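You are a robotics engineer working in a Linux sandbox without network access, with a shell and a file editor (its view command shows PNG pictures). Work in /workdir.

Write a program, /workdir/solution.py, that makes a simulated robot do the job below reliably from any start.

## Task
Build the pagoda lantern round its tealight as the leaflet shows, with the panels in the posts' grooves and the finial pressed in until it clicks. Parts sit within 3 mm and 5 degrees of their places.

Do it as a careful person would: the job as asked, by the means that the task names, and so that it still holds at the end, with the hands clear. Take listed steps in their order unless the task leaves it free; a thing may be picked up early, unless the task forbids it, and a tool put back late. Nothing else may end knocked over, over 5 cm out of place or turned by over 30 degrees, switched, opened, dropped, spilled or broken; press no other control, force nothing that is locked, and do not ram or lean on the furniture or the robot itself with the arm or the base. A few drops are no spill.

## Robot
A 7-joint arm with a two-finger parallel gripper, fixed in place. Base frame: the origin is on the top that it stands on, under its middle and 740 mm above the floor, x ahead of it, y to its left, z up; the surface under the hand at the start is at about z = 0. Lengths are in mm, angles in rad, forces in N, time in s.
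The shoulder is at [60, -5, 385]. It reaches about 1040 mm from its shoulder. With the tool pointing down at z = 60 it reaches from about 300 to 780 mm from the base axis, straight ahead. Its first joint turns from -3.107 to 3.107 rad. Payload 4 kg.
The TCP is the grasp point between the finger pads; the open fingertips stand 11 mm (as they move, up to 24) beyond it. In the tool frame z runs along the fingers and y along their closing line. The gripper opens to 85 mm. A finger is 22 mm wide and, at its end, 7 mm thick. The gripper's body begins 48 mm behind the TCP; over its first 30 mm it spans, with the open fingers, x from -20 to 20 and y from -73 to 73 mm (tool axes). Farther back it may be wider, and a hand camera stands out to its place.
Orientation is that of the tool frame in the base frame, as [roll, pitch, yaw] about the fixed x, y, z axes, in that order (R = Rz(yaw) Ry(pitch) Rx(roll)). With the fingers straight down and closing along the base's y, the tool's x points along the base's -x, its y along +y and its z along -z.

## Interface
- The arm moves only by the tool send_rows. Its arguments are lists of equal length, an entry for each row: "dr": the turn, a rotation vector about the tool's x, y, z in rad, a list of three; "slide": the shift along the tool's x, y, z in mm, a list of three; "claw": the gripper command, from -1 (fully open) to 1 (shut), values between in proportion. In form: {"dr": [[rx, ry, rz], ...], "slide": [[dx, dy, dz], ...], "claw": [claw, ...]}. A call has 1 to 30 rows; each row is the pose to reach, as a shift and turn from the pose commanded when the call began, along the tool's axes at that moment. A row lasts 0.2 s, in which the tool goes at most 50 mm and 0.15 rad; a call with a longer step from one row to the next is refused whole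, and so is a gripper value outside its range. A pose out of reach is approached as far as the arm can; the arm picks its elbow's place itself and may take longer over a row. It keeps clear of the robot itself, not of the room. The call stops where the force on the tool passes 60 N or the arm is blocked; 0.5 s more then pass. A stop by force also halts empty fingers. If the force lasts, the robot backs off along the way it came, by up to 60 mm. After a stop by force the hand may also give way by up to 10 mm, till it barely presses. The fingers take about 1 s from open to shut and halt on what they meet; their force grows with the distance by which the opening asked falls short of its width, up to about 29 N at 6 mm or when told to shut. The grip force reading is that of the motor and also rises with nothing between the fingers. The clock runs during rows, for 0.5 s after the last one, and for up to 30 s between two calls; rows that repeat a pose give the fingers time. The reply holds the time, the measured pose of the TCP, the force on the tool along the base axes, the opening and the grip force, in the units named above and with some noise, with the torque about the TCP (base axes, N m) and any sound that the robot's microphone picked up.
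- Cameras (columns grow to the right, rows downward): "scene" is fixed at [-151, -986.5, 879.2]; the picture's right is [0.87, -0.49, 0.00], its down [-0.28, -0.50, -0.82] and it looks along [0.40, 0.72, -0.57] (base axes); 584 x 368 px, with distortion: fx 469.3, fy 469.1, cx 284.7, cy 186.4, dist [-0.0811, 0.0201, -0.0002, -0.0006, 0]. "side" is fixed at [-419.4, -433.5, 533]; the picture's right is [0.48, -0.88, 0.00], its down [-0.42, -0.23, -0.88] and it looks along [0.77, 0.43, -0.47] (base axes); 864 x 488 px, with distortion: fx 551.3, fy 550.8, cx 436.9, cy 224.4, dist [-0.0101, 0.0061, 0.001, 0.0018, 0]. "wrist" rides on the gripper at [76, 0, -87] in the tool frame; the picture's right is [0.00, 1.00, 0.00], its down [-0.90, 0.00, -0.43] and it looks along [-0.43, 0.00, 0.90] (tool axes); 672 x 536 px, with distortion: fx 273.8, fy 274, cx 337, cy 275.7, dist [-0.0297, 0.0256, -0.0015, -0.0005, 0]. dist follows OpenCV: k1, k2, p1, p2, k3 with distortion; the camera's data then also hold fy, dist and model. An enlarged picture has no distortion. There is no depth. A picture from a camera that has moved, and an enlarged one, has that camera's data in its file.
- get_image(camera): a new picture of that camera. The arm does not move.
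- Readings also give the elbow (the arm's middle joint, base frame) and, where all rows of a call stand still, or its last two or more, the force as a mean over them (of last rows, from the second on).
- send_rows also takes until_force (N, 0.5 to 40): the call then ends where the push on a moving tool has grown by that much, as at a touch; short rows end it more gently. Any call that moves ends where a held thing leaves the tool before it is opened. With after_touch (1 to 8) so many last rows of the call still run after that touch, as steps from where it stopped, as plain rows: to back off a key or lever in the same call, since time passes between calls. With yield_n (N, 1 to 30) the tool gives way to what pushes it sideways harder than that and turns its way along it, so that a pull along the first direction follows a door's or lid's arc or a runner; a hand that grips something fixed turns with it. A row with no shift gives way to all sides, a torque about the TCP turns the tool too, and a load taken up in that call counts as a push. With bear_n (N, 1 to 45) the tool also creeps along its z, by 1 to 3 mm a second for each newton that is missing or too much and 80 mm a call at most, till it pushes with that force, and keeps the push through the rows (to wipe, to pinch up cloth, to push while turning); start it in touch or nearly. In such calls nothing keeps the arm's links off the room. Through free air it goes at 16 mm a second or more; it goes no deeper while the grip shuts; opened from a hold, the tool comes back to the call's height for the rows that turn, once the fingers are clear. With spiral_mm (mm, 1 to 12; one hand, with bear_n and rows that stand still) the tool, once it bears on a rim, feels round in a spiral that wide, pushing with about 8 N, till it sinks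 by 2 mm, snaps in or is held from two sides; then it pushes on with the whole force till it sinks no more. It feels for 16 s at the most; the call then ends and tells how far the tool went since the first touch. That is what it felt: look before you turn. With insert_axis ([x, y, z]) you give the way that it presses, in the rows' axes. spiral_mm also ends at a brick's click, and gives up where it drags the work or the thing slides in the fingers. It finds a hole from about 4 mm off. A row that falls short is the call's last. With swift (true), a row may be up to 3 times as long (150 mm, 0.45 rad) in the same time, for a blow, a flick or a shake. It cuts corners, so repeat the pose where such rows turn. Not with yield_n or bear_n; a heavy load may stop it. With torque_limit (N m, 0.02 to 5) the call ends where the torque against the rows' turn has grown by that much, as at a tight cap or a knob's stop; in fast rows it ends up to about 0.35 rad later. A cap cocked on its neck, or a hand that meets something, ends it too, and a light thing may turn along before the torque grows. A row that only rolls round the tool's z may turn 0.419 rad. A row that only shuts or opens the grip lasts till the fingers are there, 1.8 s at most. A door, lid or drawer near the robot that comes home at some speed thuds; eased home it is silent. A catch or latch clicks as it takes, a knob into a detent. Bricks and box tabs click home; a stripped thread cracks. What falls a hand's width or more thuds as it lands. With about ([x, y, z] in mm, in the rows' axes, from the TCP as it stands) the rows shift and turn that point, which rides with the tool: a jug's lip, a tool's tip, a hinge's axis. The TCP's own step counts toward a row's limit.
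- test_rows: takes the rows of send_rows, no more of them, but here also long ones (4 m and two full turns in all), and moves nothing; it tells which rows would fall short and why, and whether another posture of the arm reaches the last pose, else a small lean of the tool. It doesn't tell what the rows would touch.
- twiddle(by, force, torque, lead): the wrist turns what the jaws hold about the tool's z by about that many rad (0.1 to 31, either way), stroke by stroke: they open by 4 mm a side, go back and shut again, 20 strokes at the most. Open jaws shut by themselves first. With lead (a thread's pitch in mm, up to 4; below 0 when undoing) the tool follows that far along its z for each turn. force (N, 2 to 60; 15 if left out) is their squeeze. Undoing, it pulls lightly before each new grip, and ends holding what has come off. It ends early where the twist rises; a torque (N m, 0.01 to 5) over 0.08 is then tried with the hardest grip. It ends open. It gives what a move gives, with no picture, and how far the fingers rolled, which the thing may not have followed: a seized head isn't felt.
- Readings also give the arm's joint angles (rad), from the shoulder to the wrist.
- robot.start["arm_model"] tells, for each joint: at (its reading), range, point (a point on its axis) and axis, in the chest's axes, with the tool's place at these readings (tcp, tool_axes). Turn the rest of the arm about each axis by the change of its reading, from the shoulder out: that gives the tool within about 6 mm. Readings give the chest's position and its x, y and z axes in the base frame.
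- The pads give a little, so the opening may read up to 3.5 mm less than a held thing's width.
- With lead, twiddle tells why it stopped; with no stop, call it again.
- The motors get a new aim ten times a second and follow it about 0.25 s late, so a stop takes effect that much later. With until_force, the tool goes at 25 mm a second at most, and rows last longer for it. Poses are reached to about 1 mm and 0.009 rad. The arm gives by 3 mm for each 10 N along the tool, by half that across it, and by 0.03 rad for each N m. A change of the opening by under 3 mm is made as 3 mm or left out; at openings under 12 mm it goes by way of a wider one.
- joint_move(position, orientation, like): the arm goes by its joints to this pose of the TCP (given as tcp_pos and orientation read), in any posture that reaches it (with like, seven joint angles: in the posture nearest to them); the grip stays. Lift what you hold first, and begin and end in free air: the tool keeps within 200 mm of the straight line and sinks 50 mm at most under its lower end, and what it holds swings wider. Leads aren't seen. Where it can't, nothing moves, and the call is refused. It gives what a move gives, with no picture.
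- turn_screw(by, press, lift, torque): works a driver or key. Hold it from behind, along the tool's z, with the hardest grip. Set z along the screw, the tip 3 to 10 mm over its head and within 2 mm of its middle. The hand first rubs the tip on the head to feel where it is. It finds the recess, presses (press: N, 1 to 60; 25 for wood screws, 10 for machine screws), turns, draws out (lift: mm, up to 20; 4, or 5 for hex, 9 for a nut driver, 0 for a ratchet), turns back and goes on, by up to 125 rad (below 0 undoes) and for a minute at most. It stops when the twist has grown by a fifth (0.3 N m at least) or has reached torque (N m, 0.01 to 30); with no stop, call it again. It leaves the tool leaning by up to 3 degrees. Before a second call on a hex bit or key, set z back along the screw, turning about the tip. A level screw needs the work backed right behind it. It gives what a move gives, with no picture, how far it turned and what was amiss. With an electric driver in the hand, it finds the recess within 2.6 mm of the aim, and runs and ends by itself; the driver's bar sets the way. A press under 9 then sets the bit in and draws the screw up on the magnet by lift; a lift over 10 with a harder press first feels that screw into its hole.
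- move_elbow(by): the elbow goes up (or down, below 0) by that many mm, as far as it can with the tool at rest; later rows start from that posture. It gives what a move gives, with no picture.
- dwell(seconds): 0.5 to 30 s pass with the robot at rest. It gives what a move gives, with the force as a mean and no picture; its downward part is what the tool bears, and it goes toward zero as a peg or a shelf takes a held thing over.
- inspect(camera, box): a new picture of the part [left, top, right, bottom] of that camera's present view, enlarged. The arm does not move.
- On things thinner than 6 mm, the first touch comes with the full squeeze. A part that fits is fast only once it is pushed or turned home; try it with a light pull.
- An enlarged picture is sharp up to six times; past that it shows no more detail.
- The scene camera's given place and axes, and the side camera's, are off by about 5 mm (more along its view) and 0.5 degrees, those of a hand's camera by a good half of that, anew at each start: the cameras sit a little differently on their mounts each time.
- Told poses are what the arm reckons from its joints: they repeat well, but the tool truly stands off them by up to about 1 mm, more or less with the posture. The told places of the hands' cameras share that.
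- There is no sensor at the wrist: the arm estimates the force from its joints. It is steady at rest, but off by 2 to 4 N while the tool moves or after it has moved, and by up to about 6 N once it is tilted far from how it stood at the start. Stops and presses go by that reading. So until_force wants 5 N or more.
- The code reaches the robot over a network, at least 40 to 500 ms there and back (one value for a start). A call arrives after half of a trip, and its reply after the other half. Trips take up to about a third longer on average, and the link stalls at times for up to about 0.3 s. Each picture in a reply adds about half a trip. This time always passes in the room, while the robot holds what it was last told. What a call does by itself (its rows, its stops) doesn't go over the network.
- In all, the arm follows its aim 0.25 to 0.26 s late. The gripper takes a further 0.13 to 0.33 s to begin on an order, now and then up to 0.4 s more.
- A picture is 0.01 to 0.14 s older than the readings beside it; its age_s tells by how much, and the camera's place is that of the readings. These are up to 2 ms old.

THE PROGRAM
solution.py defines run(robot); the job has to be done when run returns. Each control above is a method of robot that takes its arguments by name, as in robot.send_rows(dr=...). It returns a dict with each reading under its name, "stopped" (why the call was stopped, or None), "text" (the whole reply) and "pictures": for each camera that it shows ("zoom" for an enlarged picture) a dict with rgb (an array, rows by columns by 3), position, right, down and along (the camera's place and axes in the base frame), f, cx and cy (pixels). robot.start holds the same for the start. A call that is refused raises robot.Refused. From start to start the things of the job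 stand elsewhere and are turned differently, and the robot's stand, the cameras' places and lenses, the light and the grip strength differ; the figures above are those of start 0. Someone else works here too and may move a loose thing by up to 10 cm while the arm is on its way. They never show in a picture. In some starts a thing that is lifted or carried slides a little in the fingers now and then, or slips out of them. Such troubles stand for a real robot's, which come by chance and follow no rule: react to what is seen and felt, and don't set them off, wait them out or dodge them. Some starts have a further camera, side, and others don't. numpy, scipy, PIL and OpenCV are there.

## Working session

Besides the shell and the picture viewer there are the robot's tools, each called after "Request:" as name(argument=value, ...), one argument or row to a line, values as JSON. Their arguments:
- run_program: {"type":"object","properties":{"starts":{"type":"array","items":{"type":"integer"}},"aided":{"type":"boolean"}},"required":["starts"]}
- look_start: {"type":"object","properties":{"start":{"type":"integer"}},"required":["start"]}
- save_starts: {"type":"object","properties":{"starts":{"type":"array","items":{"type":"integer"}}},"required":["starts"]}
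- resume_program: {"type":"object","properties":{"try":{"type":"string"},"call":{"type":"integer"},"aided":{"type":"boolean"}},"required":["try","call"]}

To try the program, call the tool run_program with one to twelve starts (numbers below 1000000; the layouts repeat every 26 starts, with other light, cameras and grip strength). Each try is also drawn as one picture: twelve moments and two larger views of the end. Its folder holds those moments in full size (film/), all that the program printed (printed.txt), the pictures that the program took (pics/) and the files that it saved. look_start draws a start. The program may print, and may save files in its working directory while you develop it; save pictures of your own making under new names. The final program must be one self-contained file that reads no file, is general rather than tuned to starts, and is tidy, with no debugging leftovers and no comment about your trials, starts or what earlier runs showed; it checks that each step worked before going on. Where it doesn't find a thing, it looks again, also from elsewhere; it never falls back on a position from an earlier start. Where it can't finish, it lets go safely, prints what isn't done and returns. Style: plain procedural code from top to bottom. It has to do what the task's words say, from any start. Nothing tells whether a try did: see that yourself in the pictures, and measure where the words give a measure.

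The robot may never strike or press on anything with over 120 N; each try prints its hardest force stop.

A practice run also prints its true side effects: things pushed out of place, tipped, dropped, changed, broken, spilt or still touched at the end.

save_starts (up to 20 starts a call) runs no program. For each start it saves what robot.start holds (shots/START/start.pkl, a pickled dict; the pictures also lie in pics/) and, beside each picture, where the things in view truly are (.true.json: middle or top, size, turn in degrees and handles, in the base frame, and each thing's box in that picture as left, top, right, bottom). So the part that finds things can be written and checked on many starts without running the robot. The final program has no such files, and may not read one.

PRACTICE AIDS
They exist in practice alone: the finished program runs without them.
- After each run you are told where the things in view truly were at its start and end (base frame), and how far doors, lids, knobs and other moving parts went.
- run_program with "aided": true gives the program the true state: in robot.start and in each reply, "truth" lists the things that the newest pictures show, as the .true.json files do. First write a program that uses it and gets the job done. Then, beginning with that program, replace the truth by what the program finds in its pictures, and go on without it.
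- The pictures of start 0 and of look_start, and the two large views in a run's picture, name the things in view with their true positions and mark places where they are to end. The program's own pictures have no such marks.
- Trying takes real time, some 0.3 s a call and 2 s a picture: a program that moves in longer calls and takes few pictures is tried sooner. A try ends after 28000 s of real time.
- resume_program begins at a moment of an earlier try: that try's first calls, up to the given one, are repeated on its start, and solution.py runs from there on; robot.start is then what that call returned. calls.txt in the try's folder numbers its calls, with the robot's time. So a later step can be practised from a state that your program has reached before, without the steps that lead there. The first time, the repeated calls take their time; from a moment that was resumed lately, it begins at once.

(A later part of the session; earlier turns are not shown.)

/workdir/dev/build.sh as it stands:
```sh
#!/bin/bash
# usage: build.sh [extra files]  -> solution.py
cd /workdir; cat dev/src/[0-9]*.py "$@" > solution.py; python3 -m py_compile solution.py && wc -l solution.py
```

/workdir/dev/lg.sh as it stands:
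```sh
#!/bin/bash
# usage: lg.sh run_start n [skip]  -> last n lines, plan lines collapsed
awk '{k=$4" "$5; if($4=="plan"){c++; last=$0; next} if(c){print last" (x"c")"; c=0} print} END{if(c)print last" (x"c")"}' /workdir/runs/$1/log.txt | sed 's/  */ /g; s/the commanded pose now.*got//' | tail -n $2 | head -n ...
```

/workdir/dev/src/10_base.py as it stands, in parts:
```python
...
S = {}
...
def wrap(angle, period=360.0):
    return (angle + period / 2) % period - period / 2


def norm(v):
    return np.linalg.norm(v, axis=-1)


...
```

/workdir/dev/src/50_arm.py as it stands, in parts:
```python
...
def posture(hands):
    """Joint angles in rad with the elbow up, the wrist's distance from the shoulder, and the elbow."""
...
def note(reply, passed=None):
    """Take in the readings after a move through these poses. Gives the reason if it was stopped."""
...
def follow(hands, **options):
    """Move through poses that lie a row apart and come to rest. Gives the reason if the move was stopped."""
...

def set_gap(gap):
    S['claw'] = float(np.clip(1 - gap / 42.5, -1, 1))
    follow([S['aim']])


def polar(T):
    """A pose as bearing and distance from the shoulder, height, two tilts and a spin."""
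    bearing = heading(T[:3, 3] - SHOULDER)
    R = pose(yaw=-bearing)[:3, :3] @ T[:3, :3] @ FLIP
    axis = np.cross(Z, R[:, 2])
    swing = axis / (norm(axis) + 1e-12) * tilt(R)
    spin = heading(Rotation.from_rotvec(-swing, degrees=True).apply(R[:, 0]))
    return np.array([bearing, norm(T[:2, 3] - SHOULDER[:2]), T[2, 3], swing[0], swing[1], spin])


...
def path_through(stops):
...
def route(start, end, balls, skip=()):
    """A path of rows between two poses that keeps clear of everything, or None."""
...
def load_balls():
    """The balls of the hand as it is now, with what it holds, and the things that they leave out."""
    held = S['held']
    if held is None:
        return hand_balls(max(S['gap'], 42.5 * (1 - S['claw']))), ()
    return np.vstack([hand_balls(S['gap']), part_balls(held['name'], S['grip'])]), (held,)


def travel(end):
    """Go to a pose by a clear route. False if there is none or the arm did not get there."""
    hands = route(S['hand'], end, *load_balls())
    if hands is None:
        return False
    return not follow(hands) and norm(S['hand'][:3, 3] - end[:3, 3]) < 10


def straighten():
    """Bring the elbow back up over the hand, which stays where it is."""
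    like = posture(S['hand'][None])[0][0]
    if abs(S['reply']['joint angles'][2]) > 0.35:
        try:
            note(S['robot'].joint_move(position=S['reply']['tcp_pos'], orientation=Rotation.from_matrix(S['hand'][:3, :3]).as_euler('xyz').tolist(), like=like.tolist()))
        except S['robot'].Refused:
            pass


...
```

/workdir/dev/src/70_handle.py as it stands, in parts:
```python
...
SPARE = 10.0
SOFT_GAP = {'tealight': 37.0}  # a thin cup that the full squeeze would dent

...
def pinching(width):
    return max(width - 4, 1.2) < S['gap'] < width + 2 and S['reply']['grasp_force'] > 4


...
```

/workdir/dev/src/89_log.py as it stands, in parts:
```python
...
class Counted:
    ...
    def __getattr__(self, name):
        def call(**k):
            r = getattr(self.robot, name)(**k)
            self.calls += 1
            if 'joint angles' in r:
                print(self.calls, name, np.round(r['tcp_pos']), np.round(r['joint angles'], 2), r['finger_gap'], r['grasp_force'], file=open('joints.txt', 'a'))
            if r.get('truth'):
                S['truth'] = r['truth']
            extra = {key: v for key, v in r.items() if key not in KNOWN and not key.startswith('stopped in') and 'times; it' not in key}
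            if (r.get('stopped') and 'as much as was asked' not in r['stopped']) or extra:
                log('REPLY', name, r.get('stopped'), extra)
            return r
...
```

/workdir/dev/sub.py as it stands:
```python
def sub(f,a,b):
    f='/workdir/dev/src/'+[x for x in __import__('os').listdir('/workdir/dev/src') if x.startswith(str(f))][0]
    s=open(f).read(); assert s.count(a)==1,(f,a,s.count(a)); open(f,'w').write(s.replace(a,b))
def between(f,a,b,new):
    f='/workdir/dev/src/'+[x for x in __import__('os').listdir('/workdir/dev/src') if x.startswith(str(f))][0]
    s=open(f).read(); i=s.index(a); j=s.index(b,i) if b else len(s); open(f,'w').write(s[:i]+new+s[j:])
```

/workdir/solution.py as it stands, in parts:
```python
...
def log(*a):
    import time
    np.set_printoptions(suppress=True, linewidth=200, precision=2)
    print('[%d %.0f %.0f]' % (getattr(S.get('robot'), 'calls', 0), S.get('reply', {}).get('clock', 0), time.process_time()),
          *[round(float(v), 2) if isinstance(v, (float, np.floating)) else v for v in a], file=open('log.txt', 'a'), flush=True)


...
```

```bash
cd /workdir; cat > /tmp/e.py <<'EOT'
exec(open('/workdir/dev/sub.py').read())
between(50,"def set_gap(gap):","def polar(T):",'''def set_gap(gap):
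    """Ask for an opening and wait till the fingers are there or have met something."""
    S['claw'] = float(np.clip(1 - gap / 42.5, -1, 1))
    for _ in range(3):
        before = S['gap']
        follow([S['aim']])
        if abs(S['gap'] - gap) < 1.2 or abs(S['gap'] - before) < 0.3:
            break


''')
between(50,"def travel(end):",None,'''def raise_elbow():
    """Bring the elbow back up over the hand, which stays where it is."""
    if abs(S['reply']['joint angles'][2]) > 0.5:
        try:
            note(S['robot'].move_elbow(by=250), [S['aim']])
        except S['robot'].Refused:
            pass


def travel(end):
    """Go to a pose by a clear route. False if there is none or the arm did not get there."""
    hands = route(S['hand'], end, *load_balls())
    if hands is None:
        return False
    descent = len(hands) - int(np.argmax(hands[::-1, 2, 3] > hands[:, 2, 3].max() - 1))
    for leg in (hands[:descent], hands[descent:]) if len(hands) > descent + 2 else (hands,):
        if follow(leg):
            return False
        raise_elbow()
    return norm(S['hand'][:3, 3] - end[:3, 3]) < 10


def draw_in():
    """From where the hand stands at first, go up and inward, unwind the wrist and straighten the arm."""
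    here, wrist = polar(S['hand']), np.degrees(S['reply']['joint angles'][6])
    here[5] = wrist + wrap(here[5] - wrist)
    there = np.r_[here[0], 400, max(here[2], 380), 0, 0, np.clip(here[5], -110, 110)]
    follow(path_through([here, there])[1:])
    try:
        note(S['robot'].joint_move(position=S['reply']['tcp_pos'], like=posture(S['hand'][None])[0][0].tolist(),
                                   orientation=Rotation.from_matrix(S['hand'][:3, :3]).as_euler('xyz').tolist()))
    except S['robot'].Refused:
        raise_elbow()
''')
sub(60,"            straighten()\n","")
sub(70,"SOFT_GAP = {'tealight': 37.0}","SOFT_GAP = {'tealight': 34.5}")
sub(70,"S['reply']['grasp_force'] > 4","S['reply']['grasp_force'] > 2.5")
EOT
python3 /tmp/e.py; dev/build.sh
```

```text
1745 solution.py
```

Request:
run_program(
  starts=[4,7],
  aided=true,
)

```text
start 4: the program ran to its end; ended at 879 s after 376 calls; force stops 0; side effects: none; picture: runs/023_start4/film.png
truly, at the start (base frame, mm): lantern plinth middle [327.0, 166.0, 12.0], turned -65.0 degrees; battery tealight middle [521.0, 95.0, 17.0], turned -8.0 degrees; grooved post middle [345.0, 651.0, 66.0], turned -90.0 degrees; fretwork panel middle [185.0, 636.0, 57.0], turned -90.0 degrees; grooved post middle [345.0, 597.0, 66.0], turned -90.0 degrees; fretwork panel middle [185.0, 524.0, 57.0], turned -90.0 degrees; grooved post middle [345.0, 543.0, 66.0], turned -90.0 degrees; fretwork panel middle [265.0, 636.0, 57.0], turned -90.0 degrees; grooved post middle [345.0, 489.0, 66.0], turned -90.0 degrees; fretwork panel middle [265.0, 524.0, 57.0], turned -90.0 degrees; large roof middle [223.0, -38.0, 27.0], turned -97.0 degrees; upper storey middle [378.0, -273.0, 25.0], turned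 156.0 degrees; small roof middle [172.0, -236.0, 23.0], turned -105.0 degrees; brass finial middle [410.0, -165.0, 10.0], turned -43.0 degrees; leaflet middle [486.0, 591.0, 133.0], turned -89.0 degrees
truly, at the end (base frame, mm): lantern plinth middle [327.0, 166.0, 12.0], turned -65.0 degrees; battery tealight middle [326.0, 166.0, 35.0], turned -6.0 degrees; grooved post middle [305.0, 108.0, 66.0], turned 114.0 degrees; grooved post middle [348.0, 224.0, 66.0], turned 115.0 degrees; fretwork panel middle [345.0, 126.0, 73.0], turned -155.0 degrees; grooved post middle [268.0, 188.0, 66.0], turned 115.0 degrees; fretwork panel middle [367.0, 184.0, 73.0], turned 115.0 degrees; grooved post middle [385.0, 144.0, 66.0], turned 115.0 degrees; fretwork panel middle [308.0, 206.0, 73.0], turned -155.0 degrees; large roof middle [326.0, 166.0, 144.0], turned -65.0 degrees; upper storey middle [326.0, 166.0, 187.0], turned 115.0 degrees; small roof middle [325.0, 166.0, 228.0], turned 25.0 degrees; brass finial middle [325.0, 166.0, 264.0], turned -103.0 degrees
The lantern is built and the finial clicked.

start 7: the program ran to its end; ended at 833 s after 356 calls; force stops 0; side effects: none; picture: runs/023_start7/film.png
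truly, at the start (base frame, mm): lantern plinth middle [320.0, 136.0, 12.0], turned -164.0 degrees; battery tealight middle [537.0, -82.0, 17.0], turned 12.0 degrees; grooved post middle [345.0, 451.0, 66.0], turned -90.0 degrees; fretwork panel middle [185.0, 436.0, 57.0], turned -90.0 degrees; grooved post middle [345.0, 397.0, 66.0], turned -90.0 degrees; fretwork panel middle [185.0, 324.0, 57.0], turned -90.0 degrees; grooved post middle [345.0, 343.0, 66.0], turned -90.0 degrees; fretwork panel middle [265.0, 436.0, 57.0], turned -90.0 degrees; grooved post middle [345.0, 289.0, 66.0], turned -90.0 degrees; fretwork panel middle [265.0, 324.0, 57.0], turned -90.0 degrees; large roof middle [138.0, -227.0, 27.0], turned -53.0 degrees; upper storey middle [329.0, -170.0, 25.0], turned 64.0 degrees; small roof middle [414.0, -445.0, 23.0], turned -105.0 degrees; brass finial middle [432.0, -93.0, 10.0], turned 16.0 degrees; leaflet middle [551.0, 366.0, 133.0], turned -92.0 degrees
truly, at the end (base frame, mm): lantern plinth middle [320.0, 136.0, 12.0], turned -164.0 degrees; battery tealight middle [320.0, 136.0, 35.0], turned 6.0 degrees; grooved post middle [375.0, 106.0, 66.0], turned -163.0 degrees; fretwork panel middle [278.0, 123.0, 73.0], turned -74.0 degrees; grooved post middle [350.0, 190.0, 66.0], turned -75.0 degrees; fretwork panel middle [307.0, 178.0, 73.0], turned -164.0 degrees; grooved post middle [290.0, 81.0, 66.0], turned -165.0 degrees; fretwork panel middle [363.0, 148.0, 73.0], turned -74.0 degrees; grooved post middle [265.0, 166.0, 66.0], turned -163.0 degrees; fretwork panel middle [333.0, 93.0, 73.0], turned -164.0 degrees; large roof middle [320.0, 136.0, 144.0], turned 107.0 degrees; upper storey middle [321.0, 136.0, 187.0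], turned 107.0 degrees; small roof middle [320.0, 136.0, 228.0], turned -73.0 degrees; brass finial middle [320.0, 136.0, 264.0], turned 92.0 degrees; leaflet middle [551.0, 366.0, 133.0], turned -92.0 degrees
The lantern is built and the finial clicked.
```

View /workdir/runs/023_start4/film.png

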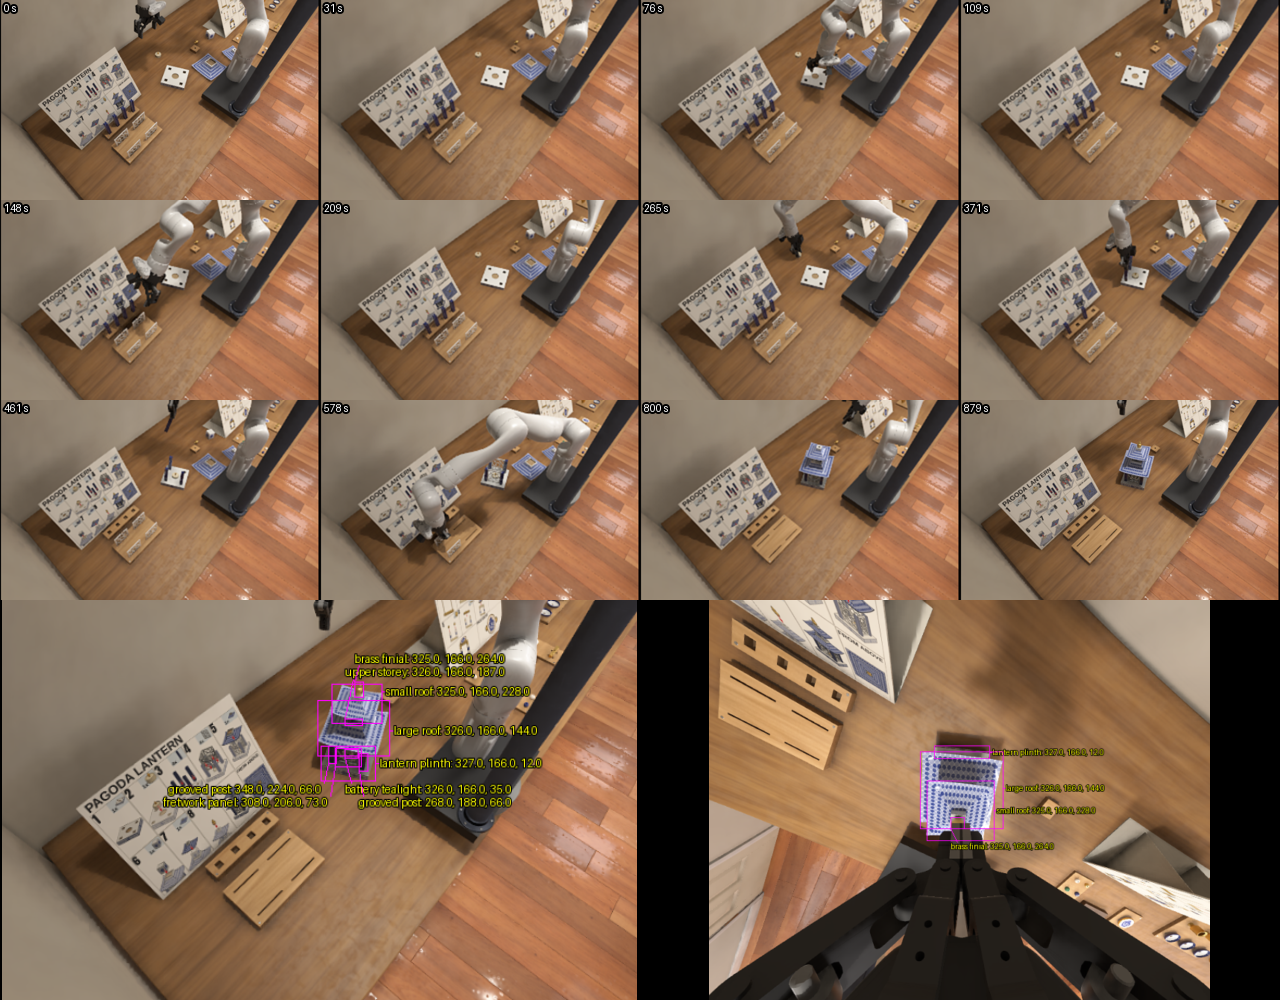

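```bash
cd /workdir; cp solution.py dev/good_023.py; cat > dev/ev.sh <<'EOT'
#!/bin/bash
# usage: ev.sh run  -> notable events of each start
for d in /workdir/runs/$1_start*; do echo "== $(basename $d) $(tail -n1 $d/log.txt | cut -c1-40) | $(tail -n1 $d/printed.txt | cut -c1-100)"; grep -E "LOST|MISSED|NO ROUTE|TAKE FAILED|REPLY|lantern|set down|NOTE" $d/log.txt | grep -v "'heard': 'snap'" | sed 's/  */ /g; s/the commanded pose now.*got//' | cut -c1-${W:-170} | head -n ${2:-8}; done
EOT
chmod +x dev/ev.sh; dev/ev.sh 023; dev/lg.sh 023_start4 22; awk 'NR%16==0' runs/023_start7/joints.txt | sed 's/  */ /g' | cut -c1-120 | tail -n 14
```

```text
== 023_start4 [376 879 42] END rss 423 | The lantern is built and the finial clicked.
[10 24 1] REPLY move_elbow None {'out of reach, approached as far as the arm can': 'row 1'}
[23 52 2] REPLY move_elbow None {'out of reach, approached as far as the arm can': 'row 1'}
[27 64 4] REPLY move_elbow None {'out of reach, approached as far as the arm can': 'row 1'}
[41 91 5] REPLY move_elbow None {'out of reach, approached as far as the arm can': 'row 1'}
[44 96 6] REPLY move_elbow None {'out of reach, approached as far as the arm can': 'row 1'}
[70 161 16] REPLY move_elbow None {'out of reach, approached as far as the arm can': 'row 1'}
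[72 164 16] REPLY move_elbow None {'out of reach, approached as far as the arm can': 'row 1'}
[86 204 19] REPLY move_elbow None {'out of reach, approached as far as the arm can': 'row 1'}
== 023_start7 [356 833 46] END rss 426 | The lantern is built and the finial clicked.
[10 26 1] REPLY move_elbow None {'out of reach, approached as far as the arm can': 'row 1'}
[26 67 3] REPLY move_elbow None {'out of reach, approached as far as the arm can': 'row 1'}
[38 90 5] REPLY move_elbow None {'out of reach, approached as far as the arm can': 'row 1'}
[44 103 5] REPLY move_elbow None {'out of reach, approached as far as the arm can': 'row 1'}
[48 116 7] REPLY move_elbow None {'out of reach, approached as far as the arm can': 'row 1'}
[50 119 7] REPLY move_elbow None {'out of reach, approached as far as the arm can': 'row 1'}
[54 129 9] REPLY move_elbow None {'out of reach, approached as far as the arm can': 'row 1'}
[60 147 12] REPLY move_elbow None {'out of reach, approached as far as the arm can': 'row 1'}
[334 780 39] held small roof [0.1 0.1 0.28] [ 0.08 0.13 -0.16] 0.86
[334 780 39] base upper storey [326.13 165.93 162.81 -0.11 -0.08 24.58] [-0.17 -0.14 0.09] 0.81
[336 785 39] lined up [-0.17 1.08] [ 0.14 -0.18 0.11]
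[337 790 39] lowered [-0.75 0.12 0.33] [ 0.03 -0.18 0.07] True [-0.1, 0.8, 0.2]
[340 794 40] placed small roof [ 0.14 -0.03 0.16 -0.06 -0.09 0.07] 0.83 true ([325.0, 166.0, 228.0], 25.0, 0, [205.0, 250.0])
[346 803 41] examine holder [ 377.5 -100. 0. ] -> [ 376.99 -102.07 -1.06 0.01 0. -0.23] 0.97
[346 803 41] plan finial cost 48.86 pick [-25. 388. 28. 14. 7. 118.] place [ 29. 305. 266. 79. -40. -117.] (x1)
[350 812 41] take finial [ 409.19 -141.51 16.49 -179.99 74.92 92.09] moved [-0.55 -0.05 0.55] 0.8 true ([410.0, -165.0, 10.0], -43.0, 105, [-9.0, 29.0])
[352 817 41] open 31.3
[354 821 41] gap 21.2 39.3 [ 0.09 0.48 -0.58]
[359 838 41] held finial [-0.27 0.08 0.02] [0.26 0.11 0. ] 0.72
[359 838 41] base small roof [ 325.02 165.73 205.01 0.05 -0.05 -154.95] [ 0.9 -0.17 -0.95] 0.78
[361 842 41] lined up [0.31 0.44] [0.2 0.12 0.09]
[362 847 41] lowered [ 0.32 -0. 1.43] [-0.21 -0.69 0.09] True [-2.1, 0.7, 1.4]
[365 851 42] placed finial [-0.57 -0.13 0.62 0.14 -0.47 -0. ] 0.9 true ([325.0, 166.0, 265.0], -103.0, 0, [241.0, 289.0])
[369 862 42] finial [323.76 165.08 239.91 1.07 0.5 92.56] 0.79
[371 867 42] touch [0.43 0.06 0.92] [0.2, 0.9, 0.0]
[372 869 42] press 3.0 [0.73 0.06 0.72] [-0.7, 0.0, 6.7] False
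[373 872 42] press 5.0 [1.43 0.76 0.22] [-0.4, 0.3, 16.7] False
[374 872 42] REPLY send_rows None {'heard': 'snap'}
[374 874 42] press 7.0 [ 0.73 0.96 -1.08] [0.2, -1.7, 27.3] True
[376 879 42] END rss 423
85 move_elbow [ 427. -103. 227.] [-0.84 0.4 -0.3 2.2 -0.65 0.49 1.81] 85.2 0.0
108 send_rows [328. 135. 85.] [ 0.5 0.78 0.22 2.12 -0.52 0.58 0.05] 26.4 0.0
127 send_rows [346. 397. 310.] [ 0.93 0.51 -0.02 1.5 0.01 1.13 0.66] 25.9 0.1
146 send_rows [345. 357. 160.] [1.06 0.8 0.1 1.55 0.1 1.03 0.55] 25.9 0.1
166 send_rows [345. 302. 160.] [1.02 0.72 0.14 1.73 0.1 0.91 0.58] 25.9 0.0
185 send_rows [185. 324. 106.] [1.26 0.7 0.03 2.06 0.06 0.5 0.29] 2.9 38.5
204 send_rows [265. 326. 136.] [1.08 0.67 0.02 1.93 0.1 0.66 0.43] 2.9 39.0
223 send_rows [185. 436. 136.] [ 1.23 0.71 -0.09 1.83 0.08 0.6 0.22] 85.2 0.0
244 send_rows [363. 148. 158.] [ 0.38 0.51 -0.1 2.19 0.11 0.44 1.3 ] 12.8 0.1
264 send_rows [274. 138. 158.] [0.87 0.49 0.01 2.35 0.5 0.51 0.54] 64.0 0.0
282 send_rows [316. 152. 220.] [ 0.75 0.4 -0.1 2.15 0.45 0.83 0.66] 64.3 0.1
302 send_rows [333. 140. 246.] [ 0.47 0.42 0.05 1.95 -0.06 1.05 -0.1 ] 34.0 0.1
321 send_rows [348. 150. 309.] [ 0.48 0.16 0.01 2.03 0. 0.95 -0.19] 33.6 0.0
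341 send_rows [314. 154. 283.] [ 1.43 0.73 0.41 1.87 0.44 1.38 -2.56] 21.1 43.6
```

```bash
cd /workdir; python3 - <<'EOT'
exec(open('/workdir/dev/sub.py').read())
sub(89,"if (r.get('stopped') and 'as much as was asked' not in r['stopped']) or extra:","if (r.get('stopped') and 'as much as was asked' not in r['stopped']) or (extra and name != 'move_elbow'):")
EOT
dev/build.sh
```

```text
1745 solution.py
```

Request:
run_program(
  starts=[0,1,2,3,6,8,9,10],
  aided=true,
)

```text
start 0: the program ran to its end; ended at 788 s after 339 calls; force stops 0; side effects: none; picture: runs/024_start0/film.png
truly, at the start (base frame, mm): lantern plinth middle [427.0, 152.0, 12.0], turned -95.0 degrees; battery tealight middle [302.0, -365.0, 17.0], turned -46.0 degrees; grooved post middle [775.0, 287.0, 66.0], turned -135.0 degrees; fretwork panel middle [651.0, 390.0, 57.0], turned -135.0 degrees; grooved post middle [737.0, 249.0, 66.0], turned -135.0 degrees; fretwork panel middle [572.0, 310.0, 57.0], turned -135.0 degrees; grooved post middle [699.0, 211.0, 66.0], turned -135.0 degrees; fretwork panel middle [708.0, 333.0, 57.0], turned -135.0 degrees; grooved post middle [660.0, 173.0, 66.0], turned -135.0 degrees; fretwork panel middle [629.0, 254.0, 57.0], turned -135.0 degrees; large roof middle [218.0, 61.0, 27.0], turned -138.0 degrees; upper storey middle [468.0, -255.0, 25.0], turned 151.0 degrees; small roof middle [89.0, -285.0, 23.0], turned -66.0 degrees; brass finial middle [533.0, -130.0, 10.0], turned 32.0 degrees
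truly, at the end (base frame, mm): lantern plinth middle [427.0, 152.0, 12.0], turned -95.0 degrees; battery tealight middle [427.0, 152.0, 35.0], turned 38.0 degrees; grooved post middle [379.0, 112.0, 66.0], turned 85.0 degrees; fretwork panel middle [383.0, 156.0, 73.0], turned 84.0 degrees; grooved post middle [387.0, 200.0, 66.0], turned 85.0 degrees; fretwork panel middle [431.0, 196.0, 73.0], turned 175.0 degrees; grooved post middle [475.0, 192.0, 66.0], turned 175.0 degrees; fretwork panel middle [422.0, 109.0, 73.0], turned -5.0 degrees; grooved post middle [466.0, 105.0, 66.0], turned 175.0 degrees; fretwork panel middle [471.0, 148.0, 73.0], turned -95.0 degrees; large roof middle [426.0, 152.0, 144.0], turned 175.0 degrees; upper storey middle [426.0, 152.0, 187.0], turned 174.0 degrees; small roof middle [426.0, 152.0, 228.0], turned -96.0 degrees; brass finial middle [426.0, 152.0, 264.0], turned 122.0 degrees
The lantern is built and the finial clicked.

start 1: the program ran to its end; ended at 795 s after 370 calls; force stops 0; side effects: none; picture: runs/024_start1/film.png
truly, at the start (base frame, mm): lantern plinth middle [183.0, 224.0, 12.0], turned -3.0 degrees; battery tealight middle [311.0, -95.0, 17.0], turned 92.0 degrees; grooved post middle [295.0, 551.0, 66.0], turned -90.0 degrees; fretwork panel middle [135.0, 536.0, 57.0], turned -90.0 degrees; grooved post middle [295.0, 497.0, 66.0], turned -90.0 degrees; fretwork panel middle [135.0, 424.0, 57.0], turned -90.0 degrees; grooved post middle [295.0, 443.0, 66.0], turned -90.0 degrees; fretwork panel middle [215.0, 536.0, 57.0], turned -90.0 degrees; grooved post middle [295.0, 389.0, 66.0], turned -90.0 degrees; fretwork panel middle [215.0, 424.0, 57.0], turned -90.0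 degrees; large roof middle [345.0, -306.0, 27.0], turned -178.0 degrees; upper storey middle [241.0, -97.0, 25.0], turned -57.0 degrees; small roof middle [73.0, -261.0, 23.0], turned -121.0 degrees; brass finial middle [251.0, 25.0, 10.0], turned -128.0 degrees
truly, at the end (base frame, mm): lantern plinth middle [183.0, 224.0, 12.0], turned -3.0 degrees; battery tealight middle [183.0, 224.0, 35.0], turned 178.0 degrees; grooved post middle [136.0, 183.0, 66.0], turned -3.0 degrees; fretwork panel middle [139.0, 227.0, 73.0], turned -93.0 degrees; grooved post middle [224.0, 178.0, 66.0], turned -93.0 degrees; fretwork panel middle [181.0, 180.0, 73.0], turned 177.0 degrees; grooved post middle [141.0, 271.0, 66.0], turned -93.0 degrees; fretwork panel middle [226.0, 223.0, 73.0], turned -93.0 degrees; grooved post middle [229.0, 266.0, 66.0], turned -93.0 degrees; fretwork panel middle [186.0, 269.0, 73.0], turned 177.0 degrees; large roof middle [183.0, 225.0, 144.0], turned -93.0 degrees; upper storey middle [183.0, 225.0, 187.0], turned 87.0 degrees; small roof middle [183.0, 224.0, 228.0], turned 87.0 degrees; brass finial middle [183.0, 224.0, 264.0], turned -19.0 degrees
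The lantern is built and the finial clicked.

start 2: the program ran to its end; ended at 1143 s after 544 calls; force stops 0; side effects: none; picture: runs/024_start2/film.png
truly, at the start (base frame, mm): lantern plinth middle [348.0, 153.0, 12.0], turned -79.0 degrees; battery tealight middle [165.0, -152.0, 17.0], turned 157.0 degrees; grooved post middle [704.0, 287.0, 66.0], turned -135.0 degrees; fretwork panel middle [581.0, 390.0, 57.0], turned -135.0 degrees; grooved post middle [666.0, 249.0, 66.0], turned -135.0 degrees; fretwork panel middle [501.0, 310.0, 57.0], turned -135.0 degrees; grooved post middle [628.0, 211.0, 66.0], turned -135.0 degrees; fretwork panel middle [637.0, 333.0, 57.0], turned -135.0 degrees; grooved post middle [590.0, 173.0, 66.0], turned -135.0 degrees; fretwork panel middle [558.0, 254.0, 57.0], turned -135.0 degrees; large roof middle [426.0, -51.0, 27.0], turned 50.0 degrees; upper storey middle [208.0, -428.0, 25.0], turned -38.0 degrees; small roof middle [4.0, -290.0, 23.0], turned -13.0 degrees; brass finial middle [178.0, -368.0, 10.0], turned 174.0 degrees; leaflet middle [784.0, 152.0, 133.0], turned -144.0 degrees
truly, at the end (base frame, mm): lantern plinth middle [349.0, 153.0, 12.0], turned -79.0 degrees; battery tealight middle [349.0, 153.0, 35.0], turned -102.0 degrees; grooved post middle [314.0, 101.0, 66.0], turned 101.0 degrees; fretwork panel middle [392.0, 367.0, 2.0], turned 180.0 degrees; grooved post middle [297.0, 188.0, 66.0], turned 101.0 degrees; fretwork panel middle [340.0, 196.0, 73.0], turned -169.0 degrees; grooved post middle [383.0, 205.0, 66.0], turned 101.0 degrees; fretwork panel middle [391.0, 162.0, 73.0], turned -79.0 degrees; grooved post middle [400.0, 118.0, 66.0],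 turned 102.0 degrees; fretwork panel middle [357.0, 110.0, 73.0], turned -169.0 degrees; large roof middle [426.0, -51.0, 27.0], turned 50.0 degrees; upper storey middle [208.0, -428.0, 25.0], turned -38.0 degrees; small roof middle [4.0, -290.0, 23.0], turned -13.0 degrees; brass finial middle [178.0, -368.0, 10.0], turned 174.0 degrees; leaflet middle [-118.0, -590.0, 133.0], turned -135.0 degrees; white bead middle [-110.0, -351.0, 17.0], turned 135.0 degrees
Not done: panel not in place

start 3: the program ran to its end; ended at 846 s after 359 calls; force stops 0; side effects: none; picture: runs/024_start3/film.png
truly, at the start (base frame, mm): lantern plinth middle [428.0, 20.0, 12.0], turned 180.0 degrees; battery tealight middle [133.0, -457.0, 17.0], turned -46.0 degrees; grooved post middle [704.0, 216.0, 66.0], turned -135.0 degrees; fretwork panel middle [581.0, 319.0, 57.0], turned -135.0 degrees; grooved post middle [666.0, 178.0, 66.0], turned -135.0 degrees; fretwork panel middle [501.0, 240.0, 57.0], turned -135.0 degrees; grooved post middle [628.0, 140.0, 66.0], turned -135.0 degrees; fretwork panel middle [637.0, 262.0, 57.0], turned -135.0 degrees; grooved post middle [590.0, 102.0, 66.0], turned -135.0 degrees; fretwork panel middle [558.0, 183.0, 57.0], turned -135.0 degrees; large roof middle [152.0, -187.0, 27.0], turned -131.0 degrees; upper storey middle [361.0, -139.0, 25.0], turned -124.0 degrees; small roof middle [37.0, -332.0, 23.0], turned -38.0 degrees; brass finial middle [206.0, -277.0, 10.0], turned 39.0 degrees; leaflet middle [760.0, -32.0, 133.0], turned -139.0 degrees
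truly, at the end (base frame, mm): lantern plinth middle [428.0, 20.0, 12.0], turned 180.0 degrees; battery tealight middle [429.0, 20.0, 35.0], turned 38.0 degrees; grooved post middle [473.0, 64.0, 66.0], turned 180.0 degrees; fretwork panel middle [429.0, 64.0, 73.0], turned -180.0 degrees; grooved post middle [384.0, -24.0, 66.0], turned 179.0 degrees; fretwork panel middle [429.0, -24.0, 73.0], turned -180.0 degrees; grooved post middle [473.0, -24.0, 66.0], turned 180.0 degrees; fretwork panel middle [385.0, 21.0, 73.0], turned -90.0 degrees; grooved post middle [385.0, 64.0, 66.0], turned -180.0 degrees; fretwork panel middle [473.0, 21.0, 73.0], turned -90.0 degrees; large roof middle [151.0, -188.0, 27.0], turned -131.0 degrees; upper storey middle [361.0, -139.0, 25.0], turned -124.0 degrees; small roof middle [37.0, -332.0, 23.0], turned -38.0 degrees; brass finial middle [207.0, -279.0, 10.0], turned 28.0 degrees
Not done: large roof not in place

start 6: the program ran to its end; ended at 799 s after 364 calls; force stops 0; side effects: none; picture: runs/024_start6/film.png
truly, at the start (base frame, mm): lantern plinth middle [348.0, 103.0, 12.0], turned 5.0 degrees; battery tealight middle [394.0, -322.0, 17.0], turned -29.0 degrees; grooved post middle [704.0, 216.0, 66.0], turned -135.0 degrees; fretwork panel middle [581.0, 319.0, 57.0], turned -135.0 degrees; grooved post middle [666.0, 178.0, 66.0], turned -135.0 degrees; fretwork panel middle [501.0, 240.0, 57.0], turned -135.0 degrees; grooved post middle [628.0, 140.0, 66.0], turned -135.0 degrees; fretwork panel middle [637.0, 262.0, 57.0], turned -135.0 degrees; grooved post middle [590.0, 102.0, 66.0], turned -135.0 degrees; fretwork panel middle [558.0, 183.0, 57.0], turned -135.0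 degrees; large roof middle [125.0, -218.0, 27.0], turned -127.0 degrees; upper storey middle [251.0, -50.0, 25.0], turned -121.0 degrees; small roof middle [29.0, -402.0, 23.0], turned 55.0 degrees; brass finial middle [243.0, -337.0, 10.0], turned 7.0 degrees; leaflet middle [783.0, -75.0, 133.0], turned -129.0 degrees
truly, at the end (base frame, mm): lantern plinth middle [348.0, 103.0, 12.0], turned 5.0 degrees; battery tealight middle [348.0, 103.0, 35.0], turned 44.0 degrees; grooved post middle [309.0, 56.0, 66.0], turned 95.0 degrees; fretwork panel middle [344.0, 147.0, 73.0], turned -175.0 degrees; grooved post middle [396.0, 64.0, 66.0], turned -174.0 degrees; fretwork panel middle [353.0, 60.0, 73.0], turned -175.0 degrees; grooved post middle [300.0, 143.0, 66.0], turned -175.0 degrees; fretwork panel middle [392.0, 108.0, 73.0], turned -85.0 degrees; grooved post middle [388.0, 152.0, 66.0], turned -175.0 degrees; fretwork panel middle [305.0, 100.0, 73.0], turned -85.0 degrees; large roof middle [125.0, -216.0, 27.0], turned -127.0 degrees; upper storey middle [251.0, -50.0, 25.0], turned -121.0 degrees; small roof middle [29.0, -402.0, 23.0], turned 55.0 degrees; brass finial middle [243.0, -337.0, 10.0], turned 7.0 degrees
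Not done: large roof not in place

start 8: the program ran to its end; ended at 807 s after 350 calls; force stops 0; side effects: none; picture: runs/024_start8/film.png
truly, at the start (base frame, mm): lantern plinth middle [448.0, 142.0, 12.0], turned 130.0 degrees; battery tealight middle [300.0, -233.0, 17.0], turned -52.0 degrees; grooved post middle [704.0, 287.0, 66.0], turned -135.0 degrees; fretwork panel middle [581.0, 390.0, 57.0], turned -135.0 degrees; grooved post middle [666.0, 249.0, 66.0], turned -135.0 degrees; fretwork panel middle [501.0, 310.0, 57.0], turned -135.0 degrees; grooved post middle [628.0, 211.0, 66.0], turned -135.0 degrees; fretwork panel middle [637.0, 333.0, 57.0], turned -135.0 degrees; grooved post middle [590.0, 173.0, 66.0], turned -135.0 degrees; fretwork panel middle [558.0, 254.0, 57.0], turned -135.0 degrees; large roof middle [337.0, -58.0, 27.0], turned -49.0 degrees; upper storey middle [184.0, -133.0, 25.0], turned 60.0 degrees; small roof middle [49.0, -315.0, 23.0], turned -110.0 degrees; brass finial middle [250.0, 50.0, 10.0], turned -123.0 degrees
truly, at the end (base frame, mm): lantern plinth middle [448.0, 142.0, 12.0], turned 130.0 degrees; battery tealight middle [448.0, 142.0, 35.0], turned -12.0 degrees; grooved post middle [511.0, 137.0, 66.0], turned 131.0 degrees; fretwork panel middle [476.0, 108.0, 73.0], turned -139.0 degrees; grooved post middle [443.0, 80.0, 66.0], turned 130.0 degrees; fretwork panel middle [420.0, 175.0, 73.0], turned -139.0 degrees; grooved post middle [386.0, 147.0, 66.0], turned 130.0 degrees; fretwork panel middle [482.0, 170.0, 73.0], turned 131.0 degrees; grooved post middle [453.0, 204.0, 66.0], turned 131.0 degrees; fretwork panel middle [415.0, 113.0, 73.0], turned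 130.0 degrees; large roof middle [448.0, 141.0, 144.0], turned 41.0 degrees; upper storey middle [448.0, 141.0, 187.0], turned 131.0 degrees; small roof middle [448.0, 142.0, 228.0], turned -49.0 degrees; brass finial middle [448.0, 142.0, 264.0], turned 123.0 degrees
The lantern is built and the finial clicked.

start 9: the program ran to its end; ended at 900 s after 353 calls; force stops 0; side effects: none; picture: runs/024_start9/film.png
truly, at the start (base frame, mm): lantern plinth middle [358.0, 143.0, 12.0], turned -80.0 degrees; battery tealight middle [301.0, -401.0, 17.0], turned 24.0 degrees; grooved post middle [704.0, 216.0, 66.0], turned -135.0 degrees; fretwork panel middle [581.0, 319.0, 57.0], turned -135.0 degrees; grooved post middle [666.0, 178.0, 66.0], turned -135.0 degrees; fretwork panel middle [501.0, 240.0, 57.0], turned -135.0 degrees; grooved post middle [628.0, 140.0, 66.0], turned -135.0 degrees; fretwork panel middle [637.0, 262.0, 57.0], turned -135.0 degrees; grooved post middle [590.0, 102.0, 66.0], turned -135.0 degrees; fretwork panel middle [558.0, 183.0, 57.0], turned -135.0 degrees; large roof middle [471.0, -169.0, 27.0], turned 150.0 degrees; upper storey middle [251.0, -120.0, 25.0], turned -51.0 degrees; small roof middle [20.0, -250.0, 23.0], turned -113.0 degrees; brass finial middle [350.0, -238.0, 10.0], turned -20.0 degrees
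truly, at the end (base frame, mm): lantern plinth middle [358.0, 143.0, 12.0], turned -80.0 degrees; battery tealight middle [358.0, 143.0, 35.0], turned 100.0 degrees; grooved post middle [409.0, 107.0, 66.0], turned 100.0 degrees; fretwork panel middle [365.0, 100.0, 73.0], turned -170.0 degrees; fretwork panel middle [351.0, 187.0, 73.0], turned -170.0 degrees; grooved post middle [307.0, 179.0, 66.0], turned 100.0 degrees; fretwork panel middle [401.0, 151.0, 73.0], turned -80.0 degrees; grooved post middle [322.0, 92.0, 66.0], turned 100.0 degrees; fretwork panel middle [314.0, 136.0, 73.0], turned -80.0 degrees; large roof middle [358.0, 143.0, 144.0], turned -170.0 degrees; upper storey middle [358.0, 143.0, 187.0], turned 9.0 degrees; small roof middle [358.0, 143.0, 228.0], turned 10.0 degrees; brass finial middle [358.0, 143.0, 264.0], turned 84.0 degrees
The lantern is built and the finial clicked.

start 10: the program ran to its end; ended at 706 s after 314 calls; force stops 0; side effects: none; picture: runs/024_start10/film.png
truly, at the start (base frame, mm): lantern plinth middle [460.0, 69.0, 12.0], turned 47.0 degrees; battery tealight middle [271.0, -426.0, 17.0], turned 100.0 degrees; grooved post middle [704.0, 216.0, 66.0], turned -135.0 degrees; fretwork panel middle [581.0, 319.0, 57.0], turned -135.0 degrees; grooved post middle [666.0, 178.0, 66.0], turned -135.0 degrees; fretwork panel middle [501.0, 240.0, 57.0], turned -135.0 degrees; grooved post middle [628.0, 140.0, 66.0], turned -135.0 degrees; fretwork panel middle [637.0, 262.0, 57.0], turned -135.0 degrees; grooved post middle [590.0, 102.0, 66.0], turned -135.0 degrees; fretwork panel middle [558.0, 183.0, 57.0], turned -135.0 degrees; large roof middle [144.0, -202.0, 27.0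], turned -133.0 degrees; upper storey middle [280.0, -326.0, 25.0], turned 50.0 degrees; small roof middle [32.0, -320.0, 23.0], turned -145.0 degrees; brass finial middle [210.0, -21.0, 10.0], turned 73.0 degrees
truly, at the end (base frame, mm): lantern plinth middle [460.0, 69.0, 12.0], turned 47.0 degrees; battery tealight middle [460.0, 69.0, 35.0], turned 170.0 degrees; grooved post middle [458.0, 131.0, 66.0], turned -133.0 degrees; fretwork panel middle [493.0, 39.0, 73.0], turned -133.0 degrees; grooved post middle [523.0, 72.0, 66.0], turned -132.0 degrees; fretwork panel middle [491.0, 101.0, 73.0], turned 137.0 degrees; grooved post middle [463.0, 7.0, 66.0], turned 136.0 degrees; fretwork panel middle [431.0, 37.0, 73.0], turned 137.0 degrees; grooved post middle [398.0, 67.0, 66.0], turned -133.0 degrees; fretwork panel middle [429.0, 99.0, 73.0], turned -132.0 degrees; large roof middle [461.0, 70.0, 144.0], turned -43.0 degrees; upper storey middle [461.0, 70.0, 187.0], turned 137.0 degrees; small roof middle [461.0, 70.0, 228.0], turned -43.0 degrees; brass finial middle [210.0, -21.0, 10.0], turned 73.0 degrees
Not done: finial not in place
```

```bash
cd /workdir; dev/ev.sh 024 6; dev/lg.sh 024_start3 14; dev/lg.sh 024_start10 6
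```

```text
== 024_start0 [339 788 42] END rss 420 | The lantern is built and the finial clicked.
== 024_start1 [369 795 40] END rss 433 | The lantern is built and the finial clicked.
[1 0 1] REPLY send_rows stopped in row 1: the arm was blocked (arm near the robot's body); the commanded pose is now the measured one {}
[49 100 8] REPLY send_rows None {'the forearm leant on something, up to 30 N': ''}
[333 711 39] set down 0.86
== 024_start10 [314 706 45] END rss 425 | Not done: finial not in place
== 024_start2 [544 1143 73] END rss 431 | Not done: panel not in place
[135 308 26] MISSED post 15.65
[141 318 27] MISSED post 15.59
[182 407 29] MISSED post 15.05
[188 417 29] MISSED post 15.16
[194 426 30] MISSED post 15.21
[200 436 30] MISSED post 14.94
== 024_start3 [359 845 62] END rss 425 | Not done: large roof not in place
[124 294 26] MISSED post 15.55
[262 628 40] NO ROUTE to place [-63. 213. 94. -9. 22. 23.]
[265 637 40] set down 0.17
[275 658 43] NO ROUTE to place [-63. 212. 94. -9. 22. 22.]
[278 666 43] set down 0.15
[288 686 46] NO ROUTE to place [-64. 212. 94. -9. 22. 23.]
== 024_start6 [364 799 62] END rss 416 | Not done: large roof not in place
[267 601 40] NO ROUTE to place [-73. 230. 80. -14. 19. 36.]
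[270 609 40] set down 0.41
[280 627 43] NO ROUTE to place [-73. 230. 80. -14. 19. 36.]
[283 636 44] set down 0.02
[293 654 47] NO ROUTE to place [-73. 229. 80. -14. 19. 36.]
[296 662 47] set down 0.41
== 024_start8 [350 807 39] END rss 423 | The lantern is built and the finial clicked.
[129 301 26] MISSED post 15.23
== 024_start9 [353 900 40] END rss 423 | The lantern is built and the finial clicked.
[335 787 55] take large roof [ 151.75 -188.74 -0.65 -0.04 -0.01 49.1 ] moved [ 0.25 -0.11 -0.24] 0.87 true ([151.0, -188.0, 27.0], -131.0, 0, [0.0, 54.0])
[337 792 55] open 64.9
[339 796 55] gap 54.1 32.3 [-0.32 0.25 -0.28]
[340 799 58] NO ROUTE to place [-64. 213. 94. -9. 22. 23.]
[342 804 58] held large roof [ 0.1 0.07 -0.04] [-0.09 -0.03 -0.16] 0.83
[343 808 58] set down -0.03
[345 812 58] plan large roof cost 15.98 pick [-64. 213. 64. -9. 22. 23.] place [ 3. 373. 181. 1. 24. -3.] (x1)
[348 816 58] take large roof [ 151.65 -188.75 -0.66 -0.02 -0.01 49.13] moved [-0.19 -0.17 0.03] 0.91 true ([151.0, -188.0, 27.0], -131.0, 0, [0.0, 54.0])
[350 821 59] open 64.9
[352 824 59] gap 54.1 32.5 [ 0.9 0.04 -0.05]
[353 828 62] NO ROUTE to place [-64. 213. 94. -9. 22. 23.]
[355 832 62] held large roof [-0.23 0.08 -0.02] [-0.1 -0.02 -0.13] 0.84
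[356 836 62] set down -0.02
[359 845 62] END rss 425
[303 674 41] base upper storey [461.31 70.27 162.64 -0.06 0.03 137.3 ] [-0.17 -0.23 0.3 ] 0.82
[305 679 41] lined up [-0.31 0.52] [ 0.18 0.04 -0.23]
[306 684 41] lowered [-0.36 0.02 -0.14] [ 0.17 0. -0.29] False [2.1, 1.3, 4.1]
[309 688 41] placed small roof [-0.3 -0.18 0.07 -0.02 0.06 -0.2 ] 0.91 true ([461.0, 70.0, 228.0], -43.0, 0, [205.0, 250.0])
[313 696 45] plan finial no grasp (x131)
[314 706 45] END rss 425
```

```bash
cd /workdir; head -n 5 runs/024_start1/joints.txt | sed 's/  */ /g'; awk '$1>=42 && $1<=52' runs/024_start1/joints.txt | sed 's/  */ /g'; grep -E "^\[(4[0-9]|5[0-5]) " runs/024_start1/log.txt | sed 's/  */ /g' | cut -c1-200; head -n 3 runs/024_start1/calls.txt | cut -c1-300;  ls runs/024_start1 runs/024_start1/film
```

```text
1 send_rows [-52. 472. 350.] [ 1.72 0.47 -0.12 1.44 0.06 1.24 1.29] 85.3 0.0
3 send_rows [278. 260. 380.] [ 0.69 0.36 -0.07 1.57 -0.13 1.56 2.76] 85.3 0.0
5 send_rows [ 279. -261. 380.] [-0.6 0.39 0.59 1.58 -0.29 1.62 2.98] 85.3 0.1
6 move_elbow [ 278. -261. 381.] [-0.83 0.36 0.25 1.57 -0.2 1.58 2.86] 85.3 0.0
8 send_rows [ 210. -421. 381.] [-0.65 0.21 0.74 1.79 -0.26 0.96 0.74] 85.3 0.0
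43 send_rows [228. 291. 170.] [ 1.35 0.49 0.41 2.2 -0.39 0.52 0.31] 85.3 0.1
44 send_rows [226. 172. 125.] [ 0.53 0.63 0.26 2.49 -1.21 0.55 0.05] 85.3 0.1
46 send_rows [177. 251. 191.] [ 1.99 0.76 0.99 2.05 -0.39 1.02 -2.15] 85.3 0.0
47 move_elbow [177. 251. 191.] [ 1.64 0.59 0.44 2.04 -0.02 0.94 -2.59] 85.3 0.1
49 send_rows [448. -84. 341.] [ 0.13 0.29 0.46 1.76 -0.14 1.13 0.52] 85.3 0.1
50 send_rows [ 329. -329. 342.] [-0.56 0.35 0.45 1.68 -0.16 1.15 1.97] 85.3 0.1
51 send_rows [ 330. -330. 304.] [-0.93 0.52 0.34 1.62 -0.54 1.33 2.4 ] 85.3 0.2
[42 86 5] calibration view [183.58 222.93 -1.66 -0.47 -0.27 -3.5 ] 0.94
[45 94 6] calibration view [181.85 223.63 -1.78 -0.07 0.27 -3.49] 0.99
[48 100 6] calibration view [181.68 223.29 -1.68 0.23 0.26 -3.64] 1.0
[48 100 6] mount [-0.45 1.89 -1.5 ] [ 0.26 -0.15 -0.16] plinth [182.87 223.95 -0.17 -0.11 -0.03 -3.5 ] misfit 2.88
[49 100 8] REPLY send_rows None {'the forearm leant on something, up to 30 N': ''}
[53 114 8] examine large roof [ 345. -305. 0.] -> [ 345.65 -305.94 -0.03 0.06 -0.06 1.77] 1.0
1 0.9 s send_rows
2 1.0 s get_image
3 5.2 s send_rows
runs/024_start1:
calls.txt
film
film.png
fits.pkl
joints.txt
log.txt
pics
printed.txt
solution.py
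state_10_257.pkl.gz
state_11_277.pkl.gz
state_12_296.pkl.gz
state_13_317.pkl.gz
state_14_358.pkl.gz
state_1_92.pkl.gz
state_2_115.pkl.gz
state_3_132.pkl.gz
state_4_149.pkl.gz
state_5_167.pkl.gz
state_6_186.pkl.gz
state_7_203.pkl.gz
state_8_221.pkl.gz
state_9_239.pkl.gz

runs/024_start1/film:
00_0s.png
01_27s.png
02_68s.png
03_94s.png
04_140s.png
05_177s.png
06_254s.png
07_322s.png
08_460s.png
09_568s.png
10_746s.png
11_795s.png
```

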